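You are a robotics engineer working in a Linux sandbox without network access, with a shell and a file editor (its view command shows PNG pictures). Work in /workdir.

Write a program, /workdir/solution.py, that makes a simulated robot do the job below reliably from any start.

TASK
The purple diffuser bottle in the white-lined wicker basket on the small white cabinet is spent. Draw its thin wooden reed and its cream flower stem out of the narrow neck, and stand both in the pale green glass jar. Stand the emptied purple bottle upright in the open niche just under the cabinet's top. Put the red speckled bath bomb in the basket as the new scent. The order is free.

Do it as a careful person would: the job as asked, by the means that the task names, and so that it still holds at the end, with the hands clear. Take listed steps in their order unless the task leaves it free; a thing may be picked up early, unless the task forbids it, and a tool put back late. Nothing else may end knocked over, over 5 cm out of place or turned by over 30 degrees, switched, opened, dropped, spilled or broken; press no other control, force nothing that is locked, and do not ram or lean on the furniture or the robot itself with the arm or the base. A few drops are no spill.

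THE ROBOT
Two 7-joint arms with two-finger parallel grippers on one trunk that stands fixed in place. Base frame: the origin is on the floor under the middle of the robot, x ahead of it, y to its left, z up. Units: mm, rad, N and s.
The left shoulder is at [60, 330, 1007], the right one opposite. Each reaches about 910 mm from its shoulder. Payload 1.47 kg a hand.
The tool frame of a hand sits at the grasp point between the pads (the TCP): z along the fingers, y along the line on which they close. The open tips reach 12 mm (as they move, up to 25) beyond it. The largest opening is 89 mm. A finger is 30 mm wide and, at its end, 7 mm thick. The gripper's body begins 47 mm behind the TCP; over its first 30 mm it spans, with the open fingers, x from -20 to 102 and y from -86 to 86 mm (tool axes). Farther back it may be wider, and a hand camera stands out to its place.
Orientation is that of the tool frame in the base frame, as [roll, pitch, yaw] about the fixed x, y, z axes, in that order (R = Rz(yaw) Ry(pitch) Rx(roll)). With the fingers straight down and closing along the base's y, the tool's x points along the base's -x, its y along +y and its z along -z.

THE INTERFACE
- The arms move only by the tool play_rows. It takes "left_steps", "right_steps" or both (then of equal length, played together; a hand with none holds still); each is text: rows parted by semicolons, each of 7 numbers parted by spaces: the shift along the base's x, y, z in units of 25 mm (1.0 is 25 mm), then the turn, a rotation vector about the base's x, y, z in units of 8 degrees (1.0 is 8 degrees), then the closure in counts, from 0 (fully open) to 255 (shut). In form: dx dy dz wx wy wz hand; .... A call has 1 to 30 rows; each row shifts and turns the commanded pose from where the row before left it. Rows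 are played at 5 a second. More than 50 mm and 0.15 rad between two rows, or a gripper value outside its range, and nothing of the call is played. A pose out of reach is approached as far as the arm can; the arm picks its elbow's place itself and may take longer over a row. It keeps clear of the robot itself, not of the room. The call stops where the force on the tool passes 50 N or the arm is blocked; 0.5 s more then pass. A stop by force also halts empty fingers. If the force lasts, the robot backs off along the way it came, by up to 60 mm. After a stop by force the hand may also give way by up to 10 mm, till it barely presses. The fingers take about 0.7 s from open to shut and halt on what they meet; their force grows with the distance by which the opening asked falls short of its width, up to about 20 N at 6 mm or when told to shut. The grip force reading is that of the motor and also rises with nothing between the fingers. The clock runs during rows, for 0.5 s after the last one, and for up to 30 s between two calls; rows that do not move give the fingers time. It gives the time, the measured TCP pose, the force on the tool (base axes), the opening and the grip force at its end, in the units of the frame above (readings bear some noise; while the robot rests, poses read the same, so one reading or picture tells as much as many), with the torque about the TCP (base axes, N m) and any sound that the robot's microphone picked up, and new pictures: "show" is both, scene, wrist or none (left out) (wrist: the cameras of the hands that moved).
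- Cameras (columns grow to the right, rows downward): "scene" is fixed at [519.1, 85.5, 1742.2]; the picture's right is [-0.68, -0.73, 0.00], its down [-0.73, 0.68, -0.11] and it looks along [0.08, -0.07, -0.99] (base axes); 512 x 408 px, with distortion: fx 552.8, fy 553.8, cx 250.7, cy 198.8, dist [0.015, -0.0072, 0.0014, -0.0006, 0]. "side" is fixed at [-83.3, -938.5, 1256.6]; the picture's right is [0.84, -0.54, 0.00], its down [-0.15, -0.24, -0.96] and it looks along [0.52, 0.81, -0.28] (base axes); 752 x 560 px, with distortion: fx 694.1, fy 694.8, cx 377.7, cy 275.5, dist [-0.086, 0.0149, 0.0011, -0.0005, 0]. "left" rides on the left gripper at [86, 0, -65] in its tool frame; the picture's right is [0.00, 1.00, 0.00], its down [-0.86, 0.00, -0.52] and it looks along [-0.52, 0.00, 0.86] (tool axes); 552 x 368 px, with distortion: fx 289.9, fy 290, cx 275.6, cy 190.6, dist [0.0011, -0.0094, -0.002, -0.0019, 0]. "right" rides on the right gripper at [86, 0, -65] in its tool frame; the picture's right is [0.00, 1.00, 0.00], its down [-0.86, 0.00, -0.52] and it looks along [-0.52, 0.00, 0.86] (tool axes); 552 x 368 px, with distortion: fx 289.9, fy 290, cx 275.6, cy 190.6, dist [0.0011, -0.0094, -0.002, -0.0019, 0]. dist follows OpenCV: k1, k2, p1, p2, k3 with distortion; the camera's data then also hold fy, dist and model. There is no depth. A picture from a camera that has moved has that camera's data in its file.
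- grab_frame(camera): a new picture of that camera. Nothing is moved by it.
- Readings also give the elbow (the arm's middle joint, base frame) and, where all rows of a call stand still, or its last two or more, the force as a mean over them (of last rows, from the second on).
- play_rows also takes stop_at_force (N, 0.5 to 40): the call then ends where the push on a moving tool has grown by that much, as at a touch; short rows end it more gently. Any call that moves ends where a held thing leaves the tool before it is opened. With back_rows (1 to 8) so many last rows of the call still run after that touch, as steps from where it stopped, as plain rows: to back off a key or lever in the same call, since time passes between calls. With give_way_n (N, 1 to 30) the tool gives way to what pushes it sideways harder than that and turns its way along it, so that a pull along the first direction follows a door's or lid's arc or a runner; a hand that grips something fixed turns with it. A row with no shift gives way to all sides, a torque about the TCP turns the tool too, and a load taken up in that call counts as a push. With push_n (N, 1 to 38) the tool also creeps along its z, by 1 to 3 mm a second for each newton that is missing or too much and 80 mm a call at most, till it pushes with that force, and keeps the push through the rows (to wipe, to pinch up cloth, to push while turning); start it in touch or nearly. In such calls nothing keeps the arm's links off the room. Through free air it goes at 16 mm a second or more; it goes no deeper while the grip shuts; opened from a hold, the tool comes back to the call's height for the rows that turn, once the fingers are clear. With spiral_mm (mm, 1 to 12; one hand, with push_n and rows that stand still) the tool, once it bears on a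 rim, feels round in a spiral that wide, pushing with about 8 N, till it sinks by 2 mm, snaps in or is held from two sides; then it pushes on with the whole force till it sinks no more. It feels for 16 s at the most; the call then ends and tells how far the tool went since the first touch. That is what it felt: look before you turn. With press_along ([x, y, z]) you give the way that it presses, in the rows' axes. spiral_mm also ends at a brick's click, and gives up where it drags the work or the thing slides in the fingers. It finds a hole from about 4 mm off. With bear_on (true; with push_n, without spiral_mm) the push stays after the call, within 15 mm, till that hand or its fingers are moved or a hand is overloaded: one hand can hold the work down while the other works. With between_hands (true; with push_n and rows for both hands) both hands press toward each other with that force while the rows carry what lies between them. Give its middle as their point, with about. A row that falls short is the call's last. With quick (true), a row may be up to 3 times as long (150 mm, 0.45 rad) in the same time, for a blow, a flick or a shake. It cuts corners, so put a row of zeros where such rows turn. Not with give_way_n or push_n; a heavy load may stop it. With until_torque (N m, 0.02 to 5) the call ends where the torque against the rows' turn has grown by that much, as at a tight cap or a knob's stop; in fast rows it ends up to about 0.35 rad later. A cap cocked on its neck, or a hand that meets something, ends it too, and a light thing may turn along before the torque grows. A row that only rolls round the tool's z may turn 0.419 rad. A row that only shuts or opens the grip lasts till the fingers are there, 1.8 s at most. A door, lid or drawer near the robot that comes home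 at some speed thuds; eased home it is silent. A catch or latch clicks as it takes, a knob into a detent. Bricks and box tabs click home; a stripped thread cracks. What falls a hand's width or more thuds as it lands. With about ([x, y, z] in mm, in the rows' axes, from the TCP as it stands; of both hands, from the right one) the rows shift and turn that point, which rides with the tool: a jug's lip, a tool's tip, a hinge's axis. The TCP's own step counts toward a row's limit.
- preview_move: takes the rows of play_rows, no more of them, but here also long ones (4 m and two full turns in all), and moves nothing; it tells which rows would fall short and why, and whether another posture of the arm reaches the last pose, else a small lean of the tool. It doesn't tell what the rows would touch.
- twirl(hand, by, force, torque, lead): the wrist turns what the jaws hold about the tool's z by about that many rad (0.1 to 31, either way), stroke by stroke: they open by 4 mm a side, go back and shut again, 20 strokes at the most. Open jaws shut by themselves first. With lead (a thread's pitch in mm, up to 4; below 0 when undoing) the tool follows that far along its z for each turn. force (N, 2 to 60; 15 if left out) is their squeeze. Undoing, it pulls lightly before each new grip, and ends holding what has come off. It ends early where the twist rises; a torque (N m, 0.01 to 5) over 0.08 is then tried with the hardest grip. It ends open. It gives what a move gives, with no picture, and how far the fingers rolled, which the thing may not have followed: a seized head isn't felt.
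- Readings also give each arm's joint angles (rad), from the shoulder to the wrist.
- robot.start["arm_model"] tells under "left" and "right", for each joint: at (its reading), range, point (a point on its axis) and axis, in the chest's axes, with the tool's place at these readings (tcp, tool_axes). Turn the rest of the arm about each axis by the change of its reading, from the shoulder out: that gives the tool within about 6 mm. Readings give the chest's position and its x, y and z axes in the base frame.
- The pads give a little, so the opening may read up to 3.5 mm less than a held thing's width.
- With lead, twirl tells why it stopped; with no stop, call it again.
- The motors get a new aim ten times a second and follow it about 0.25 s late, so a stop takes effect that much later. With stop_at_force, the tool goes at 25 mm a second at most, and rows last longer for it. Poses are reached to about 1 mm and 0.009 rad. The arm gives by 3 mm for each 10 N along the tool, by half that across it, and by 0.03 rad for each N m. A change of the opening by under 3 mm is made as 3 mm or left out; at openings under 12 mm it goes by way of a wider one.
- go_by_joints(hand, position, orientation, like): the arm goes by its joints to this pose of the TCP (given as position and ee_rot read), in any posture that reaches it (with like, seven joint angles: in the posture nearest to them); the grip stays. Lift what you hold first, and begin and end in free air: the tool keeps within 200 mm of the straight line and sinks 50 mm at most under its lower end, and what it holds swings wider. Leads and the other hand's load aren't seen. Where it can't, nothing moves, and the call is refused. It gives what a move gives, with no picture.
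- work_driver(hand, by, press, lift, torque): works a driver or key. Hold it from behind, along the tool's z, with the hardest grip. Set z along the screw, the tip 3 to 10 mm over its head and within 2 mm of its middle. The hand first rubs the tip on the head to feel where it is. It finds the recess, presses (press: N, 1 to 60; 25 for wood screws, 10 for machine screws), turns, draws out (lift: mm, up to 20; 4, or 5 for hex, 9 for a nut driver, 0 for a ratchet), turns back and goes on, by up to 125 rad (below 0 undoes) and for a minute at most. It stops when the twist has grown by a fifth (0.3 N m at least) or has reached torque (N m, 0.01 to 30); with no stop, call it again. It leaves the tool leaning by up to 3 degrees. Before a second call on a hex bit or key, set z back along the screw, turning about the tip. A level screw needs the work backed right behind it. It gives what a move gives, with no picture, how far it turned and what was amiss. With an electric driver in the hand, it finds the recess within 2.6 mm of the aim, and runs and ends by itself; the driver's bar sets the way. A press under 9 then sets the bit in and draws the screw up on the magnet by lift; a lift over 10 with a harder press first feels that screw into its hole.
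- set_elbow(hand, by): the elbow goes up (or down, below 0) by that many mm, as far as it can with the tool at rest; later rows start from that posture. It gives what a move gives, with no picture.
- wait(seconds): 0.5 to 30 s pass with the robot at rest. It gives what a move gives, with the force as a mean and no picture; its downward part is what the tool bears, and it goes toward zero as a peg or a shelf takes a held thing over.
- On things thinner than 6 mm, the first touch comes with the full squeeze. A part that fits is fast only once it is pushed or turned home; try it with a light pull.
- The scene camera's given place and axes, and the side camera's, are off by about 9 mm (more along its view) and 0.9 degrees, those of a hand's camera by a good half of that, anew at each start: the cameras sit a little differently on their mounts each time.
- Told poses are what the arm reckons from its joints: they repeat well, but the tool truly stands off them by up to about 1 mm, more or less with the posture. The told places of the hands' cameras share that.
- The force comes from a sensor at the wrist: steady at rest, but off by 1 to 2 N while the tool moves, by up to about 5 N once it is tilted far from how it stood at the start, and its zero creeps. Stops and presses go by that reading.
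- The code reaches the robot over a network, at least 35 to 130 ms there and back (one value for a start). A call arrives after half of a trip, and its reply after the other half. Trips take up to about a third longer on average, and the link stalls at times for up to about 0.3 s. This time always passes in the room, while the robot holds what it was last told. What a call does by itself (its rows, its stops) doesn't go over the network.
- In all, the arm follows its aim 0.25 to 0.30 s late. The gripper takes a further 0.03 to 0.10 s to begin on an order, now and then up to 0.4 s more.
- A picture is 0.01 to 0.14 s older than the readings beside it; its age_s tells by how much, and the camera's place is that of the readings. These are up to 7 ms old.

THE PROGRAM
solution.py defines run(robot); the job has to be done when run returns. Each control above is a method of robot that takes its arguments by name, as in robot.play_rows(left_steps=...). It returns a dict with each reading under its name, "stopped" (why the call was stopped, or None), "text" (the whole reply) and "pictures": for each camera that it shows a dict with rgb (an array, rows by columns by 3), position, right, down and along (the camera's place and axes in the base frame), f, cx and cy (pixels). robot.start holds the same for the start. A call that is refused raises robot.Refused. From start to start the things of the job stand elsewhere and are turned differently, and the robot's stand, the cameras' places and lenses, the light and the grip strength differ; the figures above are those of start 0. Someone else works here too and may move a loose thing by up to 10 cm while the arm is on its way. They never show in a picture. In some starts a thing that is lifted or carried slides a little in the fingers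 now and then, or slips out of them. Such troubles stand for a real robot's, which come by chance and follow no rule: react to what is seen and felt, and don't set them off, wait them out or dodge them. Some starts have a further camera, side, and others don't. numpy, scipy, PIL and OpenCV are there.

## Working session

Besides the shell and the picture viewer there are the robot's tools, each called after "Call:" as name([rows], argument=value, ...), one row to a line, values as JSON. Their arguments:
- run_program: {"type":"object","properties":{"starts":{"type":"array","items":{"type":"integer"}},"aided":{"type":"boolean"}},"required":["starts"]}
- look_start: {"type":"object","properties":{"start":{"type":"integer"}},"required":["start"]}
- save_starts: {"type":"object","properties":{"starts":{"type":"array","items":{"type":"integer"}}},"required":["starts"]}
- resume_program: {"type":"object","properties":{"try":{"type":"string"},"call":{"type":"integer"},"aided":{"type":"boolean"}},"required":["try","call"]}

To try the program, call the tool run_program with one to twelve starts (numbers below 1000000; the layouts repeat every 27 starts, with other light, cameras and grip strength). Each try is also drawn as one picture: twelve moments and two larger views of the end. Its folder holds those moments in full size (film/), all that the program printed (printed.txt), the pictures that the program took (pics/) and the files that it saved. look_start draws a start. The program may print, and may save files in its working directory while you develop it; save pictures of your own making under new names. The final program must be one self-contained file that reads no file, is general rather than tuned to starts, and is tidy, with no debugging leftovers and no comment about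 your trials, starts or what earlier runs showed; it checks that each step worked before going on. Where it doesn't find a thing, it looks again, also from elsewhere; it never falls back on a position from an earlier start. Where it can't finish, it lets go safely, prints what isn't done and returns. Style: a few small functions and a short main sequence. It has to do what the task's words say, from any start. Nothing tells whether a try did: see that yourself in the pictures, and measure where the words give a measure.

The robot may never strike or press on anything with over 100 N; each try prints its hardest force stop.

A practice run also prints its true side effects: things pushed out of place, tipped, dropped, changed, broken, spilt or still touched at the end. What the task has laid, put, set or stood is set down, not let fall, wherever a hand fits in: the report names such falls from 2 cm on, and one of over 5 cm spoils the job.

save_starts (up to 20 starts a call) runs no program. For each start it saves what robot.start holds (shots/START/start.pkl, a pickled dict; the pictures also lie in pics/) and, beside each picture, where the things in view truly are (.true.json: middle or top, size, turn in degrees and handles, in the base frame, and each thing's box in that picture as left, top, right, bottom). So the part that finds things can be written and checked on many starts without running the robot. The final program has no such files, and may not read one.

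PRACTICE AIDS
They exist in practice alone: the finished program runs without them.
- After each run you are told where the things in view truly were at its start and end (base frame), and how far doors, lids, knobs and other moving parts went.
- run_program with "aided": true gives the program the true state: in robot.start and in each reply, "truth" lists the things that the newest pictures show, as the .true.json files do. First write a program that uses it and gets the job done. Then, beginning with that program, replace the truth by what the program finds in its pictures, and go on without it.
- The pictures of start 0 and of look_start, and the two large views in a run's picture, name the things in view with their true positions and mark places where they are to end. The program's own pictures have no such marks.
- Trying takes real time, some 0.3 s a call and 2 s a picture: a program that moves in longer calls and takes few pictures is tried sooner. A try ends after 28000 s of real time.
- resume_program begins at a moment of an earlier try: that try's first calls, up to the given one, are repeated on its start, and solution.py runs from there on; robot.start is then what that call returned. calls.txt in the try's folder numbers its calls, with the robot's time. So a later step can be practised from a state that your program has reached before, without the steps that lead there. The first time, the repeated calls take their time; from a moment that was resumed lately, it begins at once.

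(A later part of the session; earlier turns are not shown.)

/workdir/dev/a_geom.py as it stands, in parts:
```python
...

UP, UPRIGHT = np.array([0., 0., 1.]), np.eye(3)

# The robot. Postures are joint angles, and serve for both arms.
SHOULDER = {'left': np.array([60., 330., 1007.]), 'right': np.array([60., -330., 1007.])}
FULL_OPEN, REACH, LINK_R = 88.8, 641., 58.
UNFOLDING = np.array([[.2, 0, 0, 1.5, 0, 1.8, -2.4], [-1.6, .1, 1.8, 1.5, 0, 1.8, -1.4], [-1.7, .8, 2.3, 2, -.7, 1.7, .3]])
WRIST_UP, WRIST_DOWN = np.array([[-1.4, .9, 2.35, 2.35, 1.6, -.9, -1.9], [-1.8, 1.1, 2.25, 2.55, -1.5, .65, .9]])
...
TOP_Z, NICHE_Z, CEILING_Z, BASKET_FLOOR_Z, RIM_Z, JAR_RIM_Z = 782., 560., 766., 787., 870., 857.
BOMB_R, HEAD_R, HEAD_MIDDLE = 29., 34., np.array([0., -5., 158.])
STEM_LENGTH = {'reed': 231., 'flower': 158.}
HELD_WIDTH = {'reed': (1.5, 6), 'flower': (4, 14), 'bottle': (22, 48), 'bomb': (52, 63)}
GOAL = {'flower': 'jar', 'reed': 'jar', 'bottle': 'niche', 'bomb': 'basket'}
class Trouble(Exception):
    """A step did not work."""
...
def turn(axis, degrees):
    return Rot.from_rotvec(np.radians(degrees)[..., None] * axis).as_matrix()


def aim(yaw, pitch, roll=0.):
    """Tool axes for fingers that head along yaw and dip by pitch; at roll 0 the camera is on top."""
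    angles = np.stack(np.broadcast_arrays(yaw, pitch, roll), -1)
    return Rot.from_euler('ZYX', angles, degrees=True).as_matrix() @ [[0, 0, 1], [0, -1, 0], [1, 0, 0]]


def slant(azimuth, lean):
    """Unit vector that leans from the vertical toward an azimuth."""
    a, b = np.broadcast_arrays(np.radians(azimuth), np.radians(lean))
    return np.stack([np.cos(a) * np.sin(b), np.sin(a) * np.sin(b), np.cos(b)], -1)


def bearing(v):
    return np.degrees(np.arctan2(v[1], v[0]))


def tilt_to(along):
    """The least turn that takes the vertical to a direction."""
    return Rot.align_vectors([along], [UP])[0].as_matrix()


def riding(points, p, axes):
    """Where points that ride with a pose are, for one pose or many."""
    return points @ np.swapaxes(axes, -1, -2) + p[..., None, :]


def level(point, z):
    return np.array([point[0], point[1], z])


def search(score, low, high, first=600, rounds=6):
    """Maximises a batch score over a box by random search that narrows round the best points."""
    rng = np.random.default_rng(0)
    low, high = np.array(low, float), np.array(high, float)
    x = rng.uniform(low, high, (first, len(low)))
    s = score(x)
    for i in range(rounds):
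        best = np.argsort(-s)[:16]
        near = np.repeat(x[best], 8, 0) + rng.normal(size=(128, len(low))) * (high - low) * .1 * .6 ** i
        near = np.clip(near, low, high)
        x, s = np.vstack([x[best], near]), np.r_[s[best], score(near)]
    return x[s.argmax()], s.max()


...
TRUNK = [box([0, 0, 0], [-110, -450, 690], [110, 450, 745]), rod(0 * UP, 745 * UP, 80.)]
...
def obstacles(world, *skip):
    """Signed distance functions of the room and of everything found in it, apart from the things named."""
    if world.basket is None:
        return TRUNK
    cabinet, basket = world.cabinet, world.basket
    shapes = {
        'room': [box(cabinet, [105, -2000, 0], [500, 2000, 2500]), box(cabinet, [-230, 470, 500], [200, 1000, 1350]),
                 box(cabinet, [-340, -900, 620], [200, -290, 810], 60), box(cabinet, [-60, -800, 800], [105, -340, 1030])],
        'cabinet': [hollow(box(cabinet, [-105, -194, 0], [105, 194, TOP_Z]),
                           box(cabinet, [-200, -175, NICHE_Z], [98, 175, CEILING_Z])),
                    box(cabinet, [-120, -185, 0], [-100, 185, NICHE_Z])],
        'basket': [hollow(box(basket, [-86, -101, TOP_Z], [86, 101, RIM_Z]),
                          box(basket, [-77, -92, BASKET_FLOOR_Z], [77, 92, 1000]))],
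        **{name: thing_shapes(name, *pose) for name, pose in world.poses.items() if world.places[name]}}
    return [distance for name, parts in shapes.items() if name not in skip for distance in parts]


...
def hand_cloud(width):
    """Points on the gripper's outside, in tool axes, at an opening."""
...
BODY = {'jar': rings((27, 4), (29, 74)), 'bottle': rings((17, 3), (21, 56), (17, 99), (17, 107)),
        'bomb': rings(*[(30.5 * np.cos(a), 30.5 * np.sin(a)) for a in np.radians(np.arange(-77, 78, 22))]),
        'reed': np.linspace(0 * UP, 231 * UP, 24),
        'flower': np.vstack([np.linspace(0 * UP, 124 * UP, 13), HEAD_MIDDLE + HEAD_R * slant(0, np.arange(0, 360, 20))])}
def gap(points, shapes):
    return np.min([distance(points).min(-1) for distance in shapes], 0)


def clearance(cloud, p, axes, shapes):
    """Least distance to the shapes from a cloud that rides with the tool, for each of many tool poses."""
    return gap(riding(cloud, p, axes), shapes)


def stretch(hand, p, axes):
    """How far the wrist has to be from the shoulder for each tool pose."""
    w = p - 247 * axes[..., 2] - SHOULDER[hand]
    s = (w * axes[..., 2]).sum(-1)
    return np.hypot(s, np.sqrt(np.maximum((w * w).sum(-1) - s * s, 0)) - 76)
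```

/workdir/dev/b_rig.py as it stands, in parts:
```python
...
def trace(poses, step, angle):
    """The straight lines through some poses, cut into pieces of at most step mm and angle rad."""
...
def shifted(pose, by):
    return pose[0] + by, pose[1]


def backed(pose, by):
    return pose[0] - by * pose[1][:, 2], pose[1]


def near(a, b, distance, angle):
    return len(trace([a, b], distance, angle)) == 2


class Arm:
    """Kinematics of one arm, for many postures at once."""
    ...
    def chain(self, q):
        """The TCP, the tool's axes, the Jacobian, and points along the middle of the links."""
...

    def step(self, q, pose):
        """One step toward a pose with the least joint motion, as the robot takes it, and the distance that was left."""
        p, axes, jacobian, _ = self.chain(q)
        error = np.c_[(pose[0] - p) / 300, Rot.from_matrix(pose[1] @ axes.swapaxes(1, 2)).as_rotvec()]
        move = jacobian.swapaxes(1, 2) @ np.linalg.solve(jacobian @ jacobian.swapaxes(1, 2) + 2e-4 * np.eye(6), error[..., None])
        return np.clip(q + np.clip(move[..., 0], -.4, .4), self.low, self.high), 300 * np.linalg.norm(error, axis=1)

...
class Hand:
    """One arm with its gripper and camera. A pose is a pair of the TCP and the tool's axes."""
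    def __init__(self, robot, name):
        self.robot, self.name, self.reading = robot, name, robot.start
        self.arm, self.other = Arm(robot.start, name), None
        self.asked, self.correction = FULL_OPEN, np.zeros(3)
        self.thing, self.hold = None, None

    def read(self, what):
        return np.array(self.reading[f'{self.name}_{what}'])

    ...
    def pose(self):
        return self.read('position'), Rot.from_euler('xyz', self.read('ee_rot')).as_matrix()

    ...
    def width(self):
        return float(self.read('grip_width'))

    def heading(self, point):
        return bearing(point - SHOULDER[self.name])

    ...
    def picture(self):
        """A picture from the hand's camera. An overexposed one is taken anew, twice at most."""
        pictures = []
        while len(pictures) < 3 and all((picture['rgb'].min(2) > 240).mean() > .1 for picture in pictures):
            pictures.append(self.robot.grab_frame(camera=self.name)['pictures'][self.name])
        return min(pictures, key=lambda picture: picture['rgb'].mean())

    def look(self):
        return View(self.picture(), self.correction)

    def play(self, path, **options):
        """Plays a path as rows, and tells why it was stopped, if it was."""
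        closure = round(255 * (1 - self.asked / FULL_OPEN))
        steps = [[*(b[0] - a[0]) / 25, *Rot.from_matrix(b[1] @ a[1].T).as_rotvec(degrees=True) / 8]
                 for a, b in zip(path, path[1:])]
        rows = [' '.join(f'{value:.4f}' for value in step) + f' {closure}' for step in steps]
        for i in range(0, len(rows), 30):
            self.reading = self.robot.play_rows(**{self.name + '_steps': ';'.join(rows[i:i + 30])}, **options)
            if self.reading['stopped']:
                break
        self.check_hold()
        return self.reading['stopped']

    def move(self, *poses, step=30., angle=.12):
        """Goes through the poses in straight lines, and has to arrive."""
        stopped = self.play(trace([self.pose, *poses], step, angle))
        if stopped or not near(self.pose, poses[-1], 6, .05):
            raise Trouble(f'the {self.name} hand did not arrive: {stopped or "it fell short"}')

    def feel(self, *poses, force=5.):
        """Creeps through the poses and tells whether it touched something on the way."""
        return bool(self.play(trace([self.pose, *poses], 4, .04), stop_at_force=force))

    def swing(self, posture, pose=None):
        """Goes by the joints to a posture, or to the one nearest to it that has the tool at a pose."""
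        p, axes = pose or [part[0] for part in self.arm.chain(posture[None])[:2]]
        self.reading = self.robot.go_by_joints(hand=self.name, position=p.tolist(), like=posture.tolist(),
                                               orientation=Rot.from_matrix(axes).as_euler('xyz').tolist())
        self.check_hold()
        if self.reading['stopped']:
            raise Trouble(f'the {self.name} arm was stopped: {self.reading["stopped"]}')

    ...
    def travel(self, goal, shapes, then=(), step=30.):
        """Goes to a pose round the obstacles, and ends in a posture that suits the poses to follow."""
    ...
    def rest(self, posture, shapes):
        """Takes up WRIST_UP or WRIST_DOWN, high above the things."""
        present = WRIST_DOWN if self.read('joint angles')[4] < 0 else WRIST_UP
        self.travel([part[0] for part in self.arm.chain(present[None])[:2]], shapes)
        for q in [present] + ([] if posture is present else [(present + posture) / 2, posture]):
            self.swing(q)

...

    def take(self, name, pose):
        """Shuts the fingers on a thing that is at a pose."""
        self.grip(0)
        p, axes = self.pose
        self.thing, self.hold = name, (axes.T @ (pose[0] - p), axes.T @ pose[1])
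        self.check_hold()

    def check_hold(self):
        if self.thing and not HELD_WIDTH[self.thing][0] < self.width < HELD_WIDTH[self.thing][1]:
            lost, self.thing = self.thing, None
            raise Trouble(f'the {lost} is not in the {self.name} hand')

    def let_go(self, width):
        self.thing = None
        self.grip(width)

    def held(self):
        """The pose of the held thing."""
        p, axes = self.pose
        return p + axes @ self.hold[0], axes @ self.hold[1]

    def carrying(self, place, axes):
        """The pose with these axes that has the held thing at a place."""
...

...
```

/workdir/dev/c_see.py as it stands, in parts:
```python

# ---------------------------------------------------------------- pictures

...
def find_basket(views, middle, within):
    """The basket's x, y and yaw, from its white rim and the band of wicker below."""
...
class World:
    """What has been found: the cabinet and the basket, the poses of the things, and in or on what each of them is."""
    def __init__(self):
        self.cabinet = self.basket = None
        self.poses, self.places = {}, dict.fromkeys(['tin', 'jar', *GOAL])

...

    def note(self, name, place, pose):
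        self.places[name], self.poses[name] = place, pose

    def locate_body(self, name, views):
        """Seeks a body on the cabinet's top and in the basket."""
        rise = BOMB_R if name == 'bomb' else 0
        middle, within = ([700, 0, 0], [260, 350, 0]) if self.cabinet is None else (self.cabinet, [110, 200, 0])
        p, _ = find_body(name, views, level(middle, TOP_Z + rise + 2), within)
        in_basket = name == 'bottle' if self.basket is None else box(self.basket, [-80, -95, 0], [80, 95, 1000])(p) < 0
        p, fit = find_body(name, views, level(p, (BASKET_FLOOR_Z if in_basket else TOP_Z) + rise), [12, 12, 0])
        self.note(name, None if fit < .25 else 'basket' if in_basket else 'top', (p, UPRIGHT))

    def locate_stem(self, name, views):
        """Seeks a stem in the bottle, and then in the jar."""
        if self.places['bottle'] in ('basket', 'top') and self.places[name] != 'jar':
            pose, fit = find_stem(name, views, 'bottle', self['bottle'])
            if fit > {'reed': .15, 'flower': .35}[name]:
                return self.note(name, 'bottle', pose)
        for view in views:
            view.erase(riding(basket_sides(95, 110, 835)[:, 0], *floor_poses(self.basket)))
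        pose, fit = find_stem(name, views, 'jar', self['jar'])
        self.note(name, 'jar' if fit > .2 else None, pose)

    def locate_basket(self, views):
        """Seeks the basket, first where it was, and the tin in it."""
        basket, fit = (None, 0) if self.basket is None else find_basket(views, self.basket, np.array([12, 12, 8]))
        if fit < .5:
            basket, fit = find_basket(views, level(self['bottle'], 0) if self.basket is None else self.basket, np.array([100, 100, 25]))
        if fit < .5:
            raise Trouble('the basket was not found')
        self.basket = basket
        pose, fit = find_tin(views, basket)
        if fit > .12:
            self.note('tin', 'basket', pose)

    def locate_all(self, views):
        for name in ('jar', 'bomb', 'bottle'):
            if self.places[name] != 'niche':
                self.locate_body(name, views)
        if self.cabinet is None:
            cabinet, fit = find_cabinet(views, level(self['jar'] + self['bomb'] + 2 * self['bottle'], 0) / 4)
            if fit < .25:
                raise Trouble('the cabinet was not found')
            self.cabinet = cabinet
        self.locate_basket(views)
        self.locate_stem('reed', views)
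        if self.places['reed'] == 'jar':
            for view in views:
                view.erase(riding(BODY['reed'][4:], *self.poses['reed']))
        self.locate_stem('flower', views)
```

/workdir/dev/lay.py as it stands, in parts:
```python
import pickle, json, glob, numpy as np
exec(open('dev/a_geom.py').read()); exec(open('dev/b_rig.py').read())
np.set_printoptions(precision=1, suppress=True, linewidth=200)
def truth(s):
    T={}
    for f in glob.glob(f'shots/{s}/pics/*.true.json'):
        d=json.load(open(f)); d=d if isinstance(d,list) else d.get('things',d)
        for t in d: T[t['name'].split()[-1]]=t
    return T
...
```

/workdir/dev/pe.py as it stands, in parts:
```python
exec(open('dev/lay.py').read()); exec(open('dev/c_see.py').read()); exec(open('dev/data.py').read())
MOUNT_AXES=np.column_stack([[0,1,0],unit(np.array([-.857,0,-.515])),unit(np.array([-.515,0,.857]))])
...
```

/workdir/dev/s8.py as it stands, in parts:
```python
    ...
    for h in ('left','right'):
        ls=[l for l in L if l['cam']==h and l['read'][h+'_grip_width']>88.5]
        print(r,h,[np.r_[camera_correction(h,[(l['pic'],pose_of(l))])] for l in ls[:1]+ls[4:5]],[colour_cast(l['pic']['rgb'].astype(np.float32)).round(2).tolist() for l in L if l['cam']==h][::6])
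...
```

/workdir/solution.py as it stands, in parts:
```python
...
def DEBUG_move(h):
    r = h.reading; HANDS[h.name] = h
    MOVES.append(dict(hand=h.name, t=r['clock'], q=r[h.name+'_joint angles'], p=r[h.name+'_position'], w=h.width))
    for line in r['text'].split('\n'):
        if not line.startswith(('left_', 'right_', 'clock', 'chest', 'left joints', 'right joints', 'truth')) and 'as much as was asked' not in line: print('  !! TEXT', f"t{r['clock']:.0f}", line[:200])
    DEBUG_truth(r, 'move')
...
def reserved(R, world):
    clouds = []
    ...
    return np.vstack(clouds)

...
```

```bash
cd /workdir; python3 - <<'E'
import re
def sub(f,a,b):
    s=open(f).read(); assert s.count(a)==1,(f,a,s.count(a)); open(f,'w').write(s.replace(a,b))
A,B,C='dev/a_geom.py','dev/b_rig.py','dev/c_see.py'
sub(A,"UP, UPRIGHT = np.array([0., 0., 1.]), np.eye(3)\n","UP, UPRIGHT = np.array([0., 0., 1.]), np.eye(3)\nRANDOM = np.random.default_rng(0)\n")
sub(A,"    rng = np.random.default_rng(0)\n","")
sub(A,"x = rng.uniform","x = RANDOM.uniform"); sub(A,"+ rng.normal","+ RANDOM.normal")
sub(A," for name, pose in world.poses.items() if world.places[name]}}"," for name, pose in world.poses.items()}}")
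sub(A,"def tilt_to(along):",'''def tilt_to(along):''')
sub(B,"        self.thing, self.hold = None, None\n","        self.thing, self.hold, self.way_out = None, None, []\n")
sub(B,'''    def read(self, what):''','''    def call(self, control, **arguments):
        """Works one of the robot's controls, makes sure that the load is still there, and tells why it stopped, if it did."""
        try:
            self.reading = control(**arguments)
        except self.robot.Refused as refusal:
            raise Trouble(f'the {self.name} arm refused: {refusal}')
        if self.thing and self.width < 1.5:
            lost, self.thing = self.thing, None
            raise Trouble(f'the {lost} slipped out of the {self.name} hand')
        return self.reading['stopped']

    def read(self, what):''')
sub(B,'''        for i in range(0, len(rows), 30):
            self.reading = self.robot.play_rows(**{self.name + '_steps': ';'.join(rows[i:i + 30])}, **options)
            if self.reading['stopped']:
                break
        self.check_hold()
        return self.reading['stopped']
''','''        for i in range(0, len(rows), 30):
            if self.call(self.robot.play_rows, **{self.name + '_steps': ';'.join(rows[i:i + 30])}, **options):
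                return self.reading['stopped']
''')
sub(B,'''        p, axes = pose or [part[0] for part in self.arm.chain(posture[None])[:2]]
        self.reading = self.robot.go_by_joints(hand=self.name, position=p.tolist(), like=posture.tolist(),
                                               orientation=Rot.from_matrix(axes).as_euler('xyz').tolist())
        self.check_hold()
        if self.reading['stopped']:
''','''        p, axes = pose or self.arm.pose(posture)
        if self.call(self.robot.go_by_joints, hand=self.name, position=p.tolist(), like=posture.tolist(),
                     orientation=Rot.from_matrix(axes).as_euler('xyz').tolist()):
''')
sub(B,'''    def step(self, q, pose):''','''    def pose(self, posture):
        p, axes, _, _ = self.chain(posture[None])
        return p[0], axes[0]

    def step(self, q, pose):''')
sub(B,"self.travel([part[0] for part in self.arm.chain(present[None])[:2]], shapes)","self.travel(self.arm.pose(present), shapes)")
s=open(B).read(); i=s.index("    def take(self"); j=s.index("    def let_go")
s=s[:i]+'''    def take(self, name, pose):
        """Shuts the fingers on a thing that is at a pose."""
        opening = self.asked
        self.grip(0)
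        if not HELD_WIDTH[name][0] < self.width < HELD_WIDTH[name][1]:
            self.grip(opening)
            raise Trouble(f'the {self.name} hand missed the {name}')
        p, axes = self.pose
        self.thing, self.hold = name, (axes.T @ (pose[0] - p), axes.T @ pose[1])

    def withdraw(self):
        """Leaves a tight place by the way noted for it."""
        poses, self.way_out = self.way_out, []
        if poses:
            self.move(*poses, step=15.)

'''+s[j:]
open(B,'w').write(s)
sub(C,'''        basket, fit = (None, 0) if self.basket is None else find_basket(views, self.basket, np.array([12, 12, 8]))
        if fit < .5:
            basket, fit = find_basket(views, level(self['bottle'], 0) if self.basket is None else self.basket, np.array([100, 100, 25]))
        if fit < .5:''','''        basket, fit = find_basket(views, level(self['bottle'], 0) if self.basket is None else self.basket, np.array([110, 110, 25]))
        if fit < .5:''')
sub(C,'"""Seeks the basket, first where it was, and the tin in it."""','"""Seeks the basket and the tin in it."""')
sub(C,'''    def note(self, name, place, pose):
        self.places[name], self.poses[name] = place, pose
''','''    def note(self, name, place, pose):
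        """A thing that has no place keeps its last pose, as an obstacle."""
        self.places[name] = place
        if place:
            self.poses[name] = pose

    def take(self, name):
        self.places[name] = None
        return self.poses.pop(name)
''')
sub(C,'''    def locate_stem(self, name, views):''','''    def confirm(self, name, views):
        """Finds a body anew, and tells by how little it is off. The stems in it go with it."""
        was = self[name]
        self.locate_body(name, views)
        shift = self[name] - was
        for stem in STEM_LENGTH:
            if self.places[stem] == name:
                self.poses[stem] = shifted(self.poses[stem], shift)
        if np.linalg.norm(shift) > 15:
            raise Trouble(f'the {name} has been moved')
        return shift

    def locate_stem(self, name, views):''')
sub(C,'''        for name in ('jar', 'bomb', 'bottle'):
            if self.places[name] != 'niche':''','''        for name in BODIES:
            if self.places[name] != GOAL.get(name, ''):''')
sub(C,"for name in BODIES:","for name in ('jar', 'bomb', 'bottle'):")
sub(C,"        self.cabinet = self.basket = None\n","        self.cabinet = self.basket = self.reserved = None\n")
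E
cat > dev/d_jobs.py <<'E'


# ---------------------------------------------------------------- looking round

def unfold(left, right, world):
    """Turns both hands to face the cabinet, and finds how their cameras sit."""
    shots = [(hand.robot.start['pictures'][hand.name], hand.pose) for hand in (left, right)]
    right.move((np.array([370., -220, 1170]), right.pose[1]))
    for hand, shot in zip((left, right), shots):
        for posture in (*UNFOLDING, WRIST_DOWN):
            hand.swing(posture)
        hand.correction = camera_correction([shot, (hand.picture(), hand.pose)])


def lookout(hand, world):
    """The pose from which a hand overlooks the cabinet."""
    shift = 0 if world.cabinet is None else [np.clip(world.cabinet[0] - 720, -70, 50), world.cabinet[1] - 40, 0]
    return shifted(hand.arm.pose(WRIST_DOWN), shift)


def survey(left, right, world):
    """Finds everything with both cameras, and looks again from elsewhere while something is missing."""
    for aside in ([0, 0, 0], [20, -60, 30], [40, 50, 60]):
        for hand in (left, right):
            hand.asked = FULL_OPEN
            hand.travel(shifted(lookout(hand, world), aside), obstacles(world))
        try:
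            world.locate_all([left.look(), right.look()])
        except Trouble as trouble:
            print(trouble)
        if all(world.places.values()):
            return


def within_reach(hand, p, axes):
    """0 for poses in easy reach, and below 0 by as much as they are farther."""
    return np.minimum(REACH - stretch(hand.name, p, axes), 0)


# ---------------------------------------------------------------- the stems

def stem_grip(hand, name, foot, frame):
    """The pose in which to grip a stem that stands in the bottle: the reed near its top, the flower by its near petals."""
    tilt, yaw = tilt_to(frame[:, 2]), hand.heading(foot)
    if name == 'flower':
        yaw += np.clip((bearing(frame[:, 0]) - yaw + 90) % 180 - 90, -25, 25)
    axes = tilt @ aim(yaw, np.arange(35, 0, -5))
    if name == 'flower':
        p = np.tile(foot + frame @ (HEAD_MIDDLE - 2 * UP) - HEAD_R * tilt @ slant(yaw, 90), (len(axes), 1))
    else:
        p = foot + 200 * frame[:, 2] - 8 * axes[..., 2]
    best = np.argmax(np.minimum(REACH - stretch(hand.name, p, axes), 15) - 30 * (axes[:, 2, 2] < -.65))
    return p[best], axes[best]


def fetch_stem(left, right, world, name):
    """Draws a stem out of the bottle with the left hand."""
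    world.reserved = reserve(left, right, world)
    for hand in (left, right):
        hand.rest(WRIST_UP, obstacles(world))
    right.travel(lookout(right, world), obstacles(world))
    left.asked = 44.
    grip = stem_grip(left, name, *world.poses[name])
    left.travel(shifted(grip, -90 * level(grip[1][:, 2], 0)), obstacles(world), then=[grip, shifted(grip, 140 * UP)])
    views = [left.look(), right.look()]
    world.confirm('bottle', views)
    world.locate_stem(name, views)
    planned, grip = grip, stem_grip(left, name, world[name], world.poses[name][1])
    if world.places[name] != 'bottle' or not near(planned, grip, 20, .45):
        raise Trouble(f'the {name} is not where it was')
    left.way_out = [backed(grip, 40), left.pose]
    left.move(backed(grip, 40), grip, step=15.)
    left.take(name, world.take(name))
    upright = left.upright(bearing(grip[1][:, 2]))
    left.way_out = [left.carrying(world['bottle'] + rise * UP, upright) for rise in (16, 145)]
    left.withdraw()


def leaning(hand, jar, x):
    """The tool's axes and the stem's foot, upright and then leaning in the jar, from rows of azimuth, yaw and sidestep."""
    side = slant(x[..., 0] + 90, 90)
    upright, entry = turn(UP, x[..., 1]) @ hand.upright(hand.heading(jar)), jar + x[..., 2:] * side
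    return (entry, upright), (entry - 16 * slant(x[..., 0], 90) + 6 * UP, turn(side, 28) @ upright)


def plan_leaning(hand, world):
    """Chooses how to stand the held stem in the jar, so that it is out of the way of what is still to do."""
    jar, cloud, stem = world['jar'], hand_cloud(60), riding(BODY[hand.thing], *hand.hold)
    shapes, others = obstacles(world) + hand.other.shapes()[:2], obstacles(world, 'jar', 'cabinet')

    def score(x):
        (entry, upright), (foot, axes) = leaning(hand, jar, x)
        first, last = hand.carrying(entry + 30 * UP, upright), hand.carrying(foot, axes)
        settled = riding(stem, *hand.carrying(foot - 8 * slant(x[:, 0], 90), turn(slant(x[:, 0] + 90, 90), 34) @ upright))
        free = world.reserved.query(settled, distance_upper_bound=45)[0].min(1).clip(0, 45)
        apart = np.min([clearance(stem, *first, others), clearance(stem, *last, others), gap(settled, others)], 0)
        room = np.minimum(clearance(cloud, *last, shapes), clearance(cloud, last[0] - 60 * axes[..., 2], axes, shapes))
        reach = within_reach(hand, *first) + within_reach(hand, *last)
        awkward = 60 * np.maximum(-axes[:, 2, 2] - .75, 0) + abs(x[:, 1]) / 10 + abs(x[:, 2]) / 2
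        return free + 1.5 * np.minimum(room, 25) + 3 * np.minimum(apart, 6) + 3 * reach - awkward
    return search(score, [-180, -20, -8], [180, 30, 8], 400, 3)[0]


def put_stem(left, right, world, name):
    """Stands the held stem in the jar, while the right camera watches both."""
    axes = aim(62, 12)
    right.travel((level(world['jar'], 1110) - 290 * slant(62, 90) - axes @ [86, 0, -65], axes), obstacles(world))
    before = right.look()
    world.confirm('jar', [before])
    x = plan_leaning(left, world)

    def poses(rise):
        (entry, upright), (foot, axes) = leaning(left, world['jar'], x)
        return left.carrying(entry + rise * UP, upright), left.carrying(foot, axes)

    def watch():
        view = right.look()
        world.confirm('jar', [view])
        find_held(left, [view], before)
    left.travel(poses(130)[0], obstacles(world), then=poses(45))
    watch()
    left.way_out = [poses(130)[0]]
    left.move(poses(100)[0], step=15.)
    watch()
    left.move(poses(90)[0], step=15.)
    if left.feel(poses(45)[0], force=4.):
        raise Trouble(f'the {name} did not go into the jar')
    left.way_out.insert(0, left.pose)
    left.move(shifted(poses(0)[1], 22 * UP), step=12., angle=.07)
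    world.confirm('jar', [right.look()])
    left.feel(poses(0)[1], force=3.)
    world.note(name, 'jar', left.held())
    left.way_out = [backed(left.pose, 70)]
    left.let_go(60.)
    left.withdraw()


# ---------------------------------------------------------------- the bottle

def lip_grip(hand, world, *skip):
    """The pose in which to grip the bottle by its lip."""
    aside = np.array([0, 10, -10, 20, -20, 30, -30])
    axes = aim(hand.heading(world['bottle']) + aside, 35)
    p = world['bottle'] + 97 * UP - 8 * axes[..., 2]
    room = np.min([clearance(hand_cloud(56), p - d * axes[..., 2], axes, obstacles(world, 'bottle', *skip)) for d in (0, 40, 80)], 0)
    best = np.argmax(np.minimum(room, 8) + within_reach(hand, p, axes) - abs(aside) / 20)
    return p[best], axes[best]


def fetch_bottle(left, right, world, name):
    """Lifts the empty bottle by its lip with the left hand."""
    if 'bottle' in world.places.values():
        raise Trouble('the bottle is not empty')
    for hand in (left, right):
        hand.rest(WRIST_UP, obstacles(world))
    left.asked = 56.
    grip = lip_grip(left, world)
    left.travel(backed(grip, 100), obstacles(world), then=[grip, shifted(grip, 120 * UP)])
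    grip = shifted(grip, world.confirm(name, [left.look()]))
    left.way_out = [left.pose]
    left.move(backed(grip, 60), grip, step=15.)
    left.take(name, world.take(name))
    left.way_out = [shifted(grip, 120 * UP)]
    left.withdraw()


def hand_over(giver, taker, world, giving, grip, then=()):
    """Passes a thing from one hand to the other. It is offered in one pose and taken in another, if it sits as thought."""
    taker.travel(backed(grip, 130), obstacles(world), then=[grip, *then])
    giver.travel(giving, obstacles(world))
    thought = giver.held()[0]
    find_held(giver, [taker.look()])
    grip = shifted(grip, giver.held()[0] - thought)
    taker.way_out = [taker.pose]
    taker.move(backed(grip, 60), grip, step=15.)
    opening = taker.asked
    taker.take(giver.thing, giver.held())
    taker.way_out, giver.way_out = [], [backed(giver.pose, 90)]
    giver.let_go(opening)
    giver.withdraw()
    giver.travel(shifted(lookout(giver, world), [-40, SHOULDER[giver.name][1] / 6, 0]), obstacles(world))


def put_bottle(left, right, world, name):
    """Passes the bottle to the right hand, which takes it low and stands it in the niche."""
    cabinet, station = turn(UP, world.cabinet[2]), np.array([500., 0, 1020])
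    spot, axes = level(world.cabinet, NICHE_Z) + cabinet @ [-45, -10, 0], cabinet @ aim(15, 22)
    end = backed((spot + 37 * UP, axes), 3)
    front = shifted(end, cabinet @ [-115, 0, 26])
    if left.thing:
        right.asked = 70.
        hand_over(left, right, world, left.carrying(station, left.upright(-45)), backed((station + 37 * UP, aim(45, 22)), 3),
                  then=[(level(front[0], 1050), axes), front, end])
    right.travel(front, obstacles(world), then=[end])
    right.way_out = [shifted(end, 15 * UP), front]
    right.move(shifted(end, 15 * UP), step=20.)
    if not right.feel(shifted(end, -14 * UP), force=4.):
        raise Trouble('the bottle met no floor in the niche')
    right.way_out = [backed(right.pose, 50), front]
    right.let_go(64.)
    right.withdraw()
    p, fit = find_body(name, [right.look()], spot, [25, 25, 0])
    world.note(name, 'niche' if fit > .2 else None, (p, UPRIGHT))


# ---------------------------------------------------------------- the bath bomb

def plan_bomb(hand, shapes, width, low, high, placing):
    """Searches for the roomiest grip on the bomb and the way out from it. Its numbers are the yaw, pitch and roll of
    the fingers and the way's angle to them; the rest are turned by placing into the bomb's middle, the TCP's offset
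    from it and a cost."""
    cloud = hand_cloud(width)

    def poses(x):
        axes, (middle, hold, cost) = aim(x[..., 0], x[..., 1], x[..., 2]), placing(x[..., 4:])
        out = (axes @ (slant(0, x[..., 3]) * [1, 1, -1])[..., None])[..., 0]
        return middle - (axes @ hold[..., None])[..., 0], axes, out, middle + 0 * out, cost

    def score(x):
        p, axes, out, middle, cost = poses(x)
        s = np.minimum(within_reach(hand, p, axes), within_reach(hand, p + 90 * out, axes)) - 50
        ok = s == -50
        room = [clearance(cloud, p[ok] + d * out[ok], axes[ok], shapes) for d in (0, 20, 45, 80)]
        room += [gap((middle + d * out)[ok, None], shapes) - BOMB_R + 4 for d in (20, 45, 70, 100)]
        s[ok] = np.minimum(np.min(room, 0), 14) - (cost + .005 * abs(x[:, 2]))[ok]
        return s
    yaw = hand.heading(placing((np.array(low) + high) / 2)[0])
    x, best = search(score, [yaw - 40, 30, -120, -25, *low], [yaw + 40, 88, 120, 25, *high])
    p, axes, out, _, _ = poses(x)
    return (p, axes), out, best


def plan_pick(hand, world, *skip):
    return plan_bomb(hand, obstacles(world, 'bomb', *skip), 72, [4], [10], lambda x: (world['bomb'], x * UP, .4 * (x[..., 0] - 4)))


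def plan_placing(hand, world, *skip):
    shapes, hold = obstacles(world, 'bomb', *skip), hand.hold[0] if hand.thing == 'bomb' else 7 * UP

    def placing(x):
        middle = level(world.basket, BASKET_FLOOR_Z + BOMB_R) + x @ turn(UP, world.basket[2]).T
        tight = np.maximum(BOMB_R + 5 - gap((middle + 15 * UP)[..., None, :], shapes), 0)
        return middle, hold, .3 * x[..., 2] + tight
    return plan_bomb(hand, shapes, 66, [-45, -60, 0], [45, 60, 12], placing)


def reserve(left, right, world):
    """The space that the hands will need for the bottle and the bomb."""
    lip = lip_grip(left, world, *STEM_LENGTH)
    ways = [(lip, -lip[1][:, 2]), (lip, UP)]
    if world.places['bomb'] == 'top':
        ways += [plan_pick(right, world, *STEM_LENGTH)[:2], plan_placing(right, world, 'bottle', *STEM_LENGTH)[:2]]
    return cKDTree(np.vstack([riding(hand_cloud(72), *shifted(grip, d * out)) for grip, out in ways for d in (0, 50, 100)]))


def fetch_bomb(left, right, world, name):
    """Lifts the bomb with the right hand."""
    grip, out, room = plan_pick(right, world)
    if room < -5:
        raise Trouble('there is no room to grip the bomb')
    left.travel(shifted(lookout(left, world), [-40, 90, 0]), obstacles(world))
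    right.rest(WRIST_DOWN, obstacles(world))
    right.asked = 72.
    right.travel(shifted(grip, 90 * out), obstacles(world), then=[grip])
    grip = shifted(grip, world.confirm(name, [right.look()]))
    right.way_out = [shifted(grip, 90 * out)]
    right.move(shifted(grip, 60 * out), grip, step=12.)
    right.take(name, world.take(name))
    right.withdraw()


def put_bomb(left, right, world, name):
    """Sets the held bomb down on the basket's floor."""
    hand = right
    end, out, room = plan_placing(hand, world)
    if room < -10:
        raise Trouble('there is no room for the bomb in the basket')
    hand.travel(shifted(end, 100 * out), obstacles(world), then=[end], step=25.)
    hand.way_out = [hand.pose]
    hand.move(shifted(end, 30 * out), step=15.)
    hand.feel(end, shifted(end, -15 * UP), force=4.)
    middle = hand.held()[0]
    if middle[2] > BASKET_FLOOR_Z + BOMB_R + 25:
        raise Trouble('the bomb did not get down into the basket')
    hand.way_out = [shifted(hand.pose, 100 * out)]
    hand.let_go(66.)
    hand.withdraw()
    world.locate_body(name, [hand.look()])


# ---------------------------------------------------------------- the job

def set_aside(left, right, world):
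    """Sets what is still held down on the freest part of the cabinet's top."""
    for hand in (left, right):
        if hand.thing:
            axes, cloud = hand.upright(hand.heading(level(world.cabinet, 0))), hand.cloud()
            middle = level(world.cabinet, TOP_Z + 30 + BOMB_R * (hand.thing == 'bomb'))
            spot = search(lambda x: clearance(cloud, *hand.carrying(x, axes), obstacles(world, 'cabinet')),
                          middle - [60, 140, 0], middle + [60, 140, 0], 200, 2)[0]
            hand.travel(hand.carrying(spot, axes), obstacles(world))
            if hand.feel(hand.carrying(spot - 45 * UP, axes)):
                hand.way_out = [backed(hand.pose, 80)]
                hand.let_go(hand.width + 20)
                hand.withdraw()


def back_off(left, right, world):
    for hand in (left, right):
        hand.withdraw()
    for hand in (left, right):
        hand.travel(lookout(hand, world), obstacles(world))


def attempt(step, left, right, world, *more):
    """Does a step. If it fails, tells why and takes the hands back."""
    try:
        step(left, right, world, *more)
    except Trouble as trouble:
        print(trouble)
        if step is not back_off:
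            attempt(back_off, left, right, world)


STEPS = {'flower': (fetch_stem, put_stem), 'reed': (fetch_stem, put_stem),
         'bottle': (fetch_bottle, put_bottle), 'bomb': (fetch_bomb, put_bomb)}


def run(robot):
    left, right, world = Hand(robot, 'left'), Hand(robot, 'right'), World()
    left.other, right.other = right, left
    attempt(unfold, left, right, world)
    attempt(survey, left, right, world)
    for name in [name for name in GOAL for _ in range(4)] + list(GOAL):
        if world.basket is None or world.places[name] in (None, GOAL[name]) or left.thing or right.thing:
            continue
        fetch, put = STEPS[name]
        attempt(fetch, left, right, world, name)
        for _ in range(4):
            if left.thing or right.thing:
                attempt(put, left, right, world, name)
        attempt(set_aside, left, right, world)
        attempt(survey, left, right, world)
    undone = [f'the {name} is not seen in the {goal}' for name, goal in GOAL.items() if world.places[name] != goal]
    print('Not done: ' + '; '.join(undone) if undone else 'All done.')
E
cat > dev/build.py <<'E'
import sys
parts=['a_geom','b_rig','c_see','d_jobs']+sys.argv[1:]
open('/workdir/solution.py','w').write(''.join(open(f'/workdir/dev/{p}.py').read() for p in parts))
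E
cat > dev/fake.py <<'E'
"""kinematic dry run: python3 dev/fake.py 0 1 2 ..."""
import sys,time,pickle,json,glob
for p in ('a_geom','b_rig','c_see','d_jobs'): exec(compile(open(f'dev/{p}.py').read(),p,'exec'))
np.set_printoptions(precision=1, suppress=True, linewidth=200)
def truth(s):
    T={}
    for f in glob.glob(f'shots/{s}/pics/*.true.json'):
        d=json.load(open(f)); d=d if isinstance(d,list) else d.get('things',d)
        for t in d: T[t['name'].split()[-1]]=t
    return T
class Fake:
    class Refused(Exception): pass
    def __init__(s,k,seed):
        s.start=pickle.load(open(f'shots/{k%27}/start.pkl','rb')); s.rng=np.random.default_rng(seed)
        T=truth(k%27); c=lambda n: np.array(T[n].get('centre',T[n].get('top')))
        w=s.w=World(); w.cabinet=np.r_[c('niche')[:2],0]; b=c('bottle')-54*UP; w.basket=np.r_[b[:2]+[-40,40],3]
        w.note('jar','top',(level(c('jar'),TOP_Z),UPRIGHT)); w.note('bomb','top',(c('bomb')+UP,UPRIGHT)); w.note('bottle','basket',(b,UPRIGHT))
        w.note('tin','basket',(level(w.basket,829)+[-10,15,0]-14*slant(78,90),aim(78,0)))
        w.note('reed','bottle',(b+[4,-6,6],UPRIGHT)); w.note('flower','bottle',(b+[-4,-6,6],turn(UP,-20.)))
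        s.arm={h:Arm(s.start,h) for h in SHOULDER}; s.q={h:np.array(s.start[h+'_joint angles']) for h in SHOULDER}
        s.width={h:88.8 for h in SHOULDER}; s.held={h:None for h in SHOULDER}; s.t=0; s.calls=0; s.pics=0; s.notes=[]; s.worst={}
        s.start=dict(s.start,**s.reply())
    def reply(s,stopped=None):
        r=dict(stopped=stopped,text='',clock=s.t)
        for h in SHOULDER:
            p,A=s.arm[h].pose(s.q[h]); r.update({h+'_position':p,h+'_ee_rot':Rot.from_matrix(A).as_euler('xyz'),h+'_grip_width':s.width[h],h+'_joint angles':s.q[h].copy()})
        return r
    def low(s,key,v):
        key=(s.stage,)+key
        s.worst[key]=min(s.worst.get(key,999),float(v))
    def check(s,h):
        p,A,J,links=[x[0] for x in s.arm[h].chain(s.q[h][None])]; cloud=riding(hand_cloud(s.width[h]),p,A)
        load=riding(riding(BODY[s.held[h][0]],*s.held[h][1]),p,A) if s.held[h] else None
        names=['room','cabinet','basket',*s.w.poses]
        for n in names:
            sh=obstacles(s.w,*[m for m in names if m!=n])
            if n!=s.target: s.low((h[0]+'hand',n),gap(cloud,sh))
            s.low((h[0]+'arm',n),gap(links,sh)-LINK_R)
            if load is not None and (s.held[h][0],n) not in (('reed','jar'),('flower','jar'),('reed','bottle'),('flower','bottle'),('bomb','cabinet'),('bottle','basket'),('bomb','basket'),('bottle','cabinet'),('flower','reed'),('reed','flower'),('reed','cabinet'),('flower','cabinet')): s.low(('load',n),gap(load,sh))
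        o='left' if h=='right' else 'right'; po,Ao,_,lo=[x[0] for x in s.arm[o].chain(s.q[o][None])]
        s.low(('hands',''),cKDTree(riding(hand_cloud(s.width[o]),po,Ao)).query(cloud)[0].min()+5)
        s.low(('arms',''),np.linalg.norm(links[:,None]-lo,axis=2).min()-2*LINK_R); s.low((h[0]+'arm','trunk'),gap(links,TRUNK)-LINK_R)
        s.low((h[0]+'limit',''),100*np.minimum(s.q[h]-s.arm[h].low,s.arm[h].high-s.q[h]).min()); s.low((h[0]+'sing',''),300*np.linalg.svd(J,compute_uv=False)[-1])
    def play_rows(s,left_steps=None,right_steps=None,stop_at_force=None):
        h='left' if left_steps else 'right'; rows=np.array([r.split() for r in (left_steps or right_steps).split(';')],float)
        assert len(rows)<=30 and np.linalg.norm(rows[:,:3],axis=1).max()*25<=50 and np.radians(np.linalg.norm(rows[:,3:6],axis=1).max()*8)<=.15
        s.calls+=1; s.t+=.6+.2*len(rows); pose=s.arm[h].pose(s.q[h])
        for r in rows:
            new=(pose[0]+25*r[:3],Rot.from_rotvec(8*r[3:6],degrees=True).as_matrix()@pose[1])
            for x in trace([pose,new],10,.05)[1:]:
                for _ in range(3): q,e=s.arm[h].step(s.q[h][None],x); s.q[h]=q[0]
            s.low((h[0]+'track',''),8-e[0]); pose=new; s.fingers(h,88.8*(1-r[6]/255)); s.check(h)
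            if stop_at_force and s.held[h]:
                n,hold=s.held[h]; p,A=s.arm[h].pose(s.q[h]); z=(p+A@hold[0])[2]
                if z<{'bomb':816,'bottle':560}.get(n,786): return s.reply('touch')
        return s.reply()
    def fingers(s,h,asked):
        p,A=s.arm[h].pose(s.q[h]); o='left' if h=='right' else 'right'
        if asked<1 and not s.held[h]:
            n=s.target
            if s.held[o]: po,Ao=s.arm[o].pose(s.q[o]); pose=(po+Ao@s.held[o][1][0],Ao@s.held[o][1][1])
            else: pose=s.w.take(n)
            s.held[h]=(n,(A.T@(pose[0]-p),A.T@pose[1])); s.width[h]={'reed':2.8,'flower':9.,'bomb':59.,'bottle':43. if h=='right' else 33.}[n]
        elif asked>=1:
            s.width[h]=asked
            if s.held[h]:
                n,hold=s.held[h]; s.held[h]=None; pose=(p+A@hold[0],A@hold[1])
                if s.held[o]: return
                if n in STEM_LENGTH:
                    az=bearing(pose[1][:,2]); pose=(pose[0]-8*slant(az,90),turn(slant(az+90,90),6.)@pose[1]); s.notes.append(f'{n} az {az:.0f}')
                    if n=='flower':
                        az=s.rng.uniform(-180,180); s.w.note('reed','bottle',(s.w['bottle']+6*UP-19*slant(az,90),turn(slant(az+90,90),15.5))); s.notes.append(f'(reed leans {az:.0f})')
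                if n=='bomb': s.notes.append(f'bomb drop {pose[0][2]-816:.0f} by {h}')
                s.w.note(n,GOAL[n],pose)
    def go_by_joints(s,hand,position,orientation,like):
        q=np.array(like)[None]; pose=(np.array(position),Rot.from_euler('xyz',orientation).as_matrix())
        for _ in range(8): q,e=s.arm[hand].step(q,pose)
        if e[0]>2: raise s.Refused('no ik')
        q0=s.q[hand]; s.calls+=1; s.t+=1.6
        for t in np.linspace(0,1,int(abs(q[0]-q0).max()/.15)+2)[1:]:
            s.q[hand]=q0+t*(q[0]-q0); st=s.stage; s.stage=st+'~'; s.check(hand); s.stage=st
        return s.reply()
F=None
def _pic(self): F.pics+=1
Hand.picture=Hand.look=_pic
camera_correction=lambda shots: np.zeros(3)
find_held=lambda *a: None
find_body=lambda n,v,m,w: (F.w[n],1)
def _loc(self,name,views): self.note(name,F.w.places[name],F.w.poses.get(name))
World.locate_body=World.locate_stem=_loc
def _all(self,views):
    self.cabinet,self.basket=F.w.cabinet,F.w.basket
    for n in self.places: _loc(self,n,views)
World.locate_all=_all
if 'confirm_basket' in vars(World): World.confirm_basket=lambda self,views: np.zeros(3)
_attempt=attempt
def attempt(step,left,right,world,*more):
    F.stage=step.__name__.replace('stem',more[0] if more else '')
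    if more: F.target=more[0]
    elif step is survey: F.target=None
    _attempt(step,left,right,world,*more)
_pb=plan_bomb
def plan_bomb(hand,shapes,width,*a):
    r=_pb(hand,shapes,width,*a)
    if F.stage.endswith('bomb'): F.notes.append(f'{"pick" if width>70 else "place"}{hand.name[0]} {r[2]:.1f}')
    return r
import builtins
def print(*a): F.notes.append('!!'+F.stage+': '+' '.join(map(str,a)) if a[0]!='All done.' else 'OK')
LIM={'hands':12,'arms':10,'llimit':6,'rlimit':6,'lsing':8,'rsing':8,'ltrack':5,'rtrack':5}
for k in map(int,sys.argv[1:]):
    RANDOM=np.random.default_rng(k); F=Fake(k,k); F.target=None; t=time.time(); run(F)
    builtins.print(k,F.w.cabinet[:2].astype(int),f'{time.time()-t:.0f}s t{F.t:.0f} c{F.calls} p{F.pics}',*F.notes,sep=' | ')
    bad=[f'{a}:{b}-{c}={v:.0f}' for (a,b,c),v in F.worst.items() if v<LIM.get(b,6) and not (a.endswith('~') and b.endswith('sing'))]
    builtins.print('     ',*bad,flush=True)
E
export OMP_NUM_THREADS=1 OPENBLAS_NUM_THREADS=1; (python3 dev/fake.py 0 15 > /tmp/f1 2>&1 & python3 dev/fake.py 23 7 >/tmp/f2 2>&1; wait); cat /tmp/f1 /tmp/f2
```

```text
0 | [690  45] | 47s t234 c167 p32 | !!put_flower: the right arm has no posture for its way | !!put_flower: the right arm has no posture for its way | !!put_flower: the right arm has no posture for its way | !!put_flower: the right arm has no posture for its way | flower az 117 | (reed leans 49) | !!fetch_reed: the left arm has no posture for its way | !!fetch_reed: the left arm has no posture for its way | !!fetch_reed: the left arm has no posture for its way | !!fetch_reed: the left arm has no posture for its way | !!fetch_bottle: the bottle is not empty | !!fetch_bottle: the bottle is not empty | !!fetch_bottle: the bottle is not empty | !!fetch_bottle: the bottle is not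 empty | pickr 10.4 | placer -2.6 | bomb drop -2 by right | !!fetch_reed: the left arm has no posture for its way | !!fetch_bottle: the bottle is not empty | !!survey: Not done: the reed is not seen in the jar; the bottle is not seen in the niche
      fetch_flower:load-basket=6 put_bomb:rhand-basket=-4 put_bomb:rhand-tin=-0
15 | [590  95] | 32s t171 c110 p15 | !!put_flower: the right arm has no posture for its way | !!back_off: the right arm has no posture for its way | !!put_flower: the right arm has no posture for its way | !!back_off: the right arm has no posture for its way | !!put_flower: the right arm has no posture for its way | !!back_off: the right arm has no posture for its way | !!put_flower: the right arm has no posture for its way | !!back_off: the right arm has no posture for its way | flower az -21 | (reed leans 69) | !!survey: the right arm has no posture for its way | !!back_off: the right arm has no posture for its way | !!fetch_reed: the reed is not where it was | !!put_reed: the right arm has no posture for its way | !!back_off: the right arm has no posture for its way | !!put_reed: the right arm has no posture for its way | !!back_off: the right arm has no posture for its way | !!put_reed: the right arm has no posture for its way | !!back_off: the right arm has no posture for its way | !!put_reed: the right arm has no posture for its way | !!back_off: the right arm has no posture for its way | reed az -111 | !!survey: the right arm has no posture for its way | !!back_off: the right arm has no posture for its way | !!put_bottle: the right arm has no posture for its way | !!put_bottle: the right arm has no posture for its way | !!put_bottle: the right arm has no posture for its way | !!put_bottle: the right arm has no posture for its way | !!survey: Not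 done: the bomb is not seen in the basket
      survey:lhand-basket=5 survey:lhand-tin=-0 fetch_flower:load-basket=6 set_aside:lhand-basket=2 set_aside:load-basket=-1 fetch_reed:load-basket=6 fetch_bottle:lhand-reed=-0
23 | [790  45] | 39s t249 c177 p32 | !!put_flower: the right arm has no posture for its way | !!put_flower: the right arm has no posture for its way | !!put_flower: the right arm has no posture for its way | !!put_flower: the right arm has no posture for its way | flower az -151 | (reed leans 70) | !!fetch_reed: the left arm has no posture for its way | !!fetch_reed: the left arm has no posture for its way | !!fetch_reed: the left arm has no posture for its way | !!fetch_reed: the left arm has no posture for its way | !!fetch_bottle: the bottle is not empty | !!fetch_bottle: the bottle is not empty | !!fetch_bottle: the bottle is not empty | !!fetch_bottle: the bottle is not empty | pickr 5.0 | placer -4.4 | bomb drop -4 by right | !!fetch_reed: the left arm has no posture for its way | !!fetch_bottle: the bottle is not empty | !!survey: Not done: the reed is not seen in the jar; the bottle is not seen in the niche
      fetch_flower:load-basket=6 fetch_reed~:rhand-room=-59 fetch_bomb:rhand-cabinet=6 fetch_bomb:rhand-jar=5 put_bomb:rhand-cabinet=0 put_bomb:rhand-basket=-4 put_bomb:load-bottle=4 survey~:rhand-basket=-4
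7 | [690  45] | 54s t261 c187 p28 | !!put_flower: the right arm has no posture for its way | !!put_flower: the right arm has no posture for its way | !!put_flower: the right arm has no posture for its way | !!put_flower: the right arm has no posture for its way | flower az -95 | (reed leans 45) | !!fetch_reed: the left arm has no posture for its way | !!fetch_reed: the left arm has no posture for its way | !!fetch_reed: the left arm has no posture for its way | !!fetch_reed: the left arm has no posture for its way | !!fetch_bottle: the bottle is not empty | !!fetch_bottle: the bottle is not empty | !!fetch_bottle: the bottle is not empty | !!fetch_bottle: the bottle is not empty | pickr -5.8 | !!fetch_bomb: there is no room to grip the bomb | pickr -4.7 | placer -3.6 | bomb drop -3 by right | !!survey: the right arm has no posture for its way | !!back_off: the right arm has no posture for its way | !!fetch_reed: the right arm has no posture for its way | !!back_off: the right arm has no posture for its way | !!survey: the right arm has no posture for its way | !!back_off: the right arm has no posture for its way | !!fetch_bottle: the bottle is not empty | !!back_off: the right arm has no posture for its way | !!survey: the right arm has no posture for its way | !!back_off: the right arm has no posture for its way | !!back_off: Not done: the reed is not seen in the jar; the bottle is not seen in the niche
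      fetch_flower:load-basket=6 fetch_bomb:rhand-room=-6 fetch_bomb:rhand-cabinet=2 fetch_bomb:rhand-jar=-5 fetch_bomb:rhand-flower=-3 put_bomb:rhand-room=-3 put_bomb:rhand-basket=-4 put_bomb:rhand-jar=3 put_bomb:load-jar=-4 put_bomb:rhand-tin=-3 put_bomb:rhand-flower=2 put_bomb:load-flower=2
```

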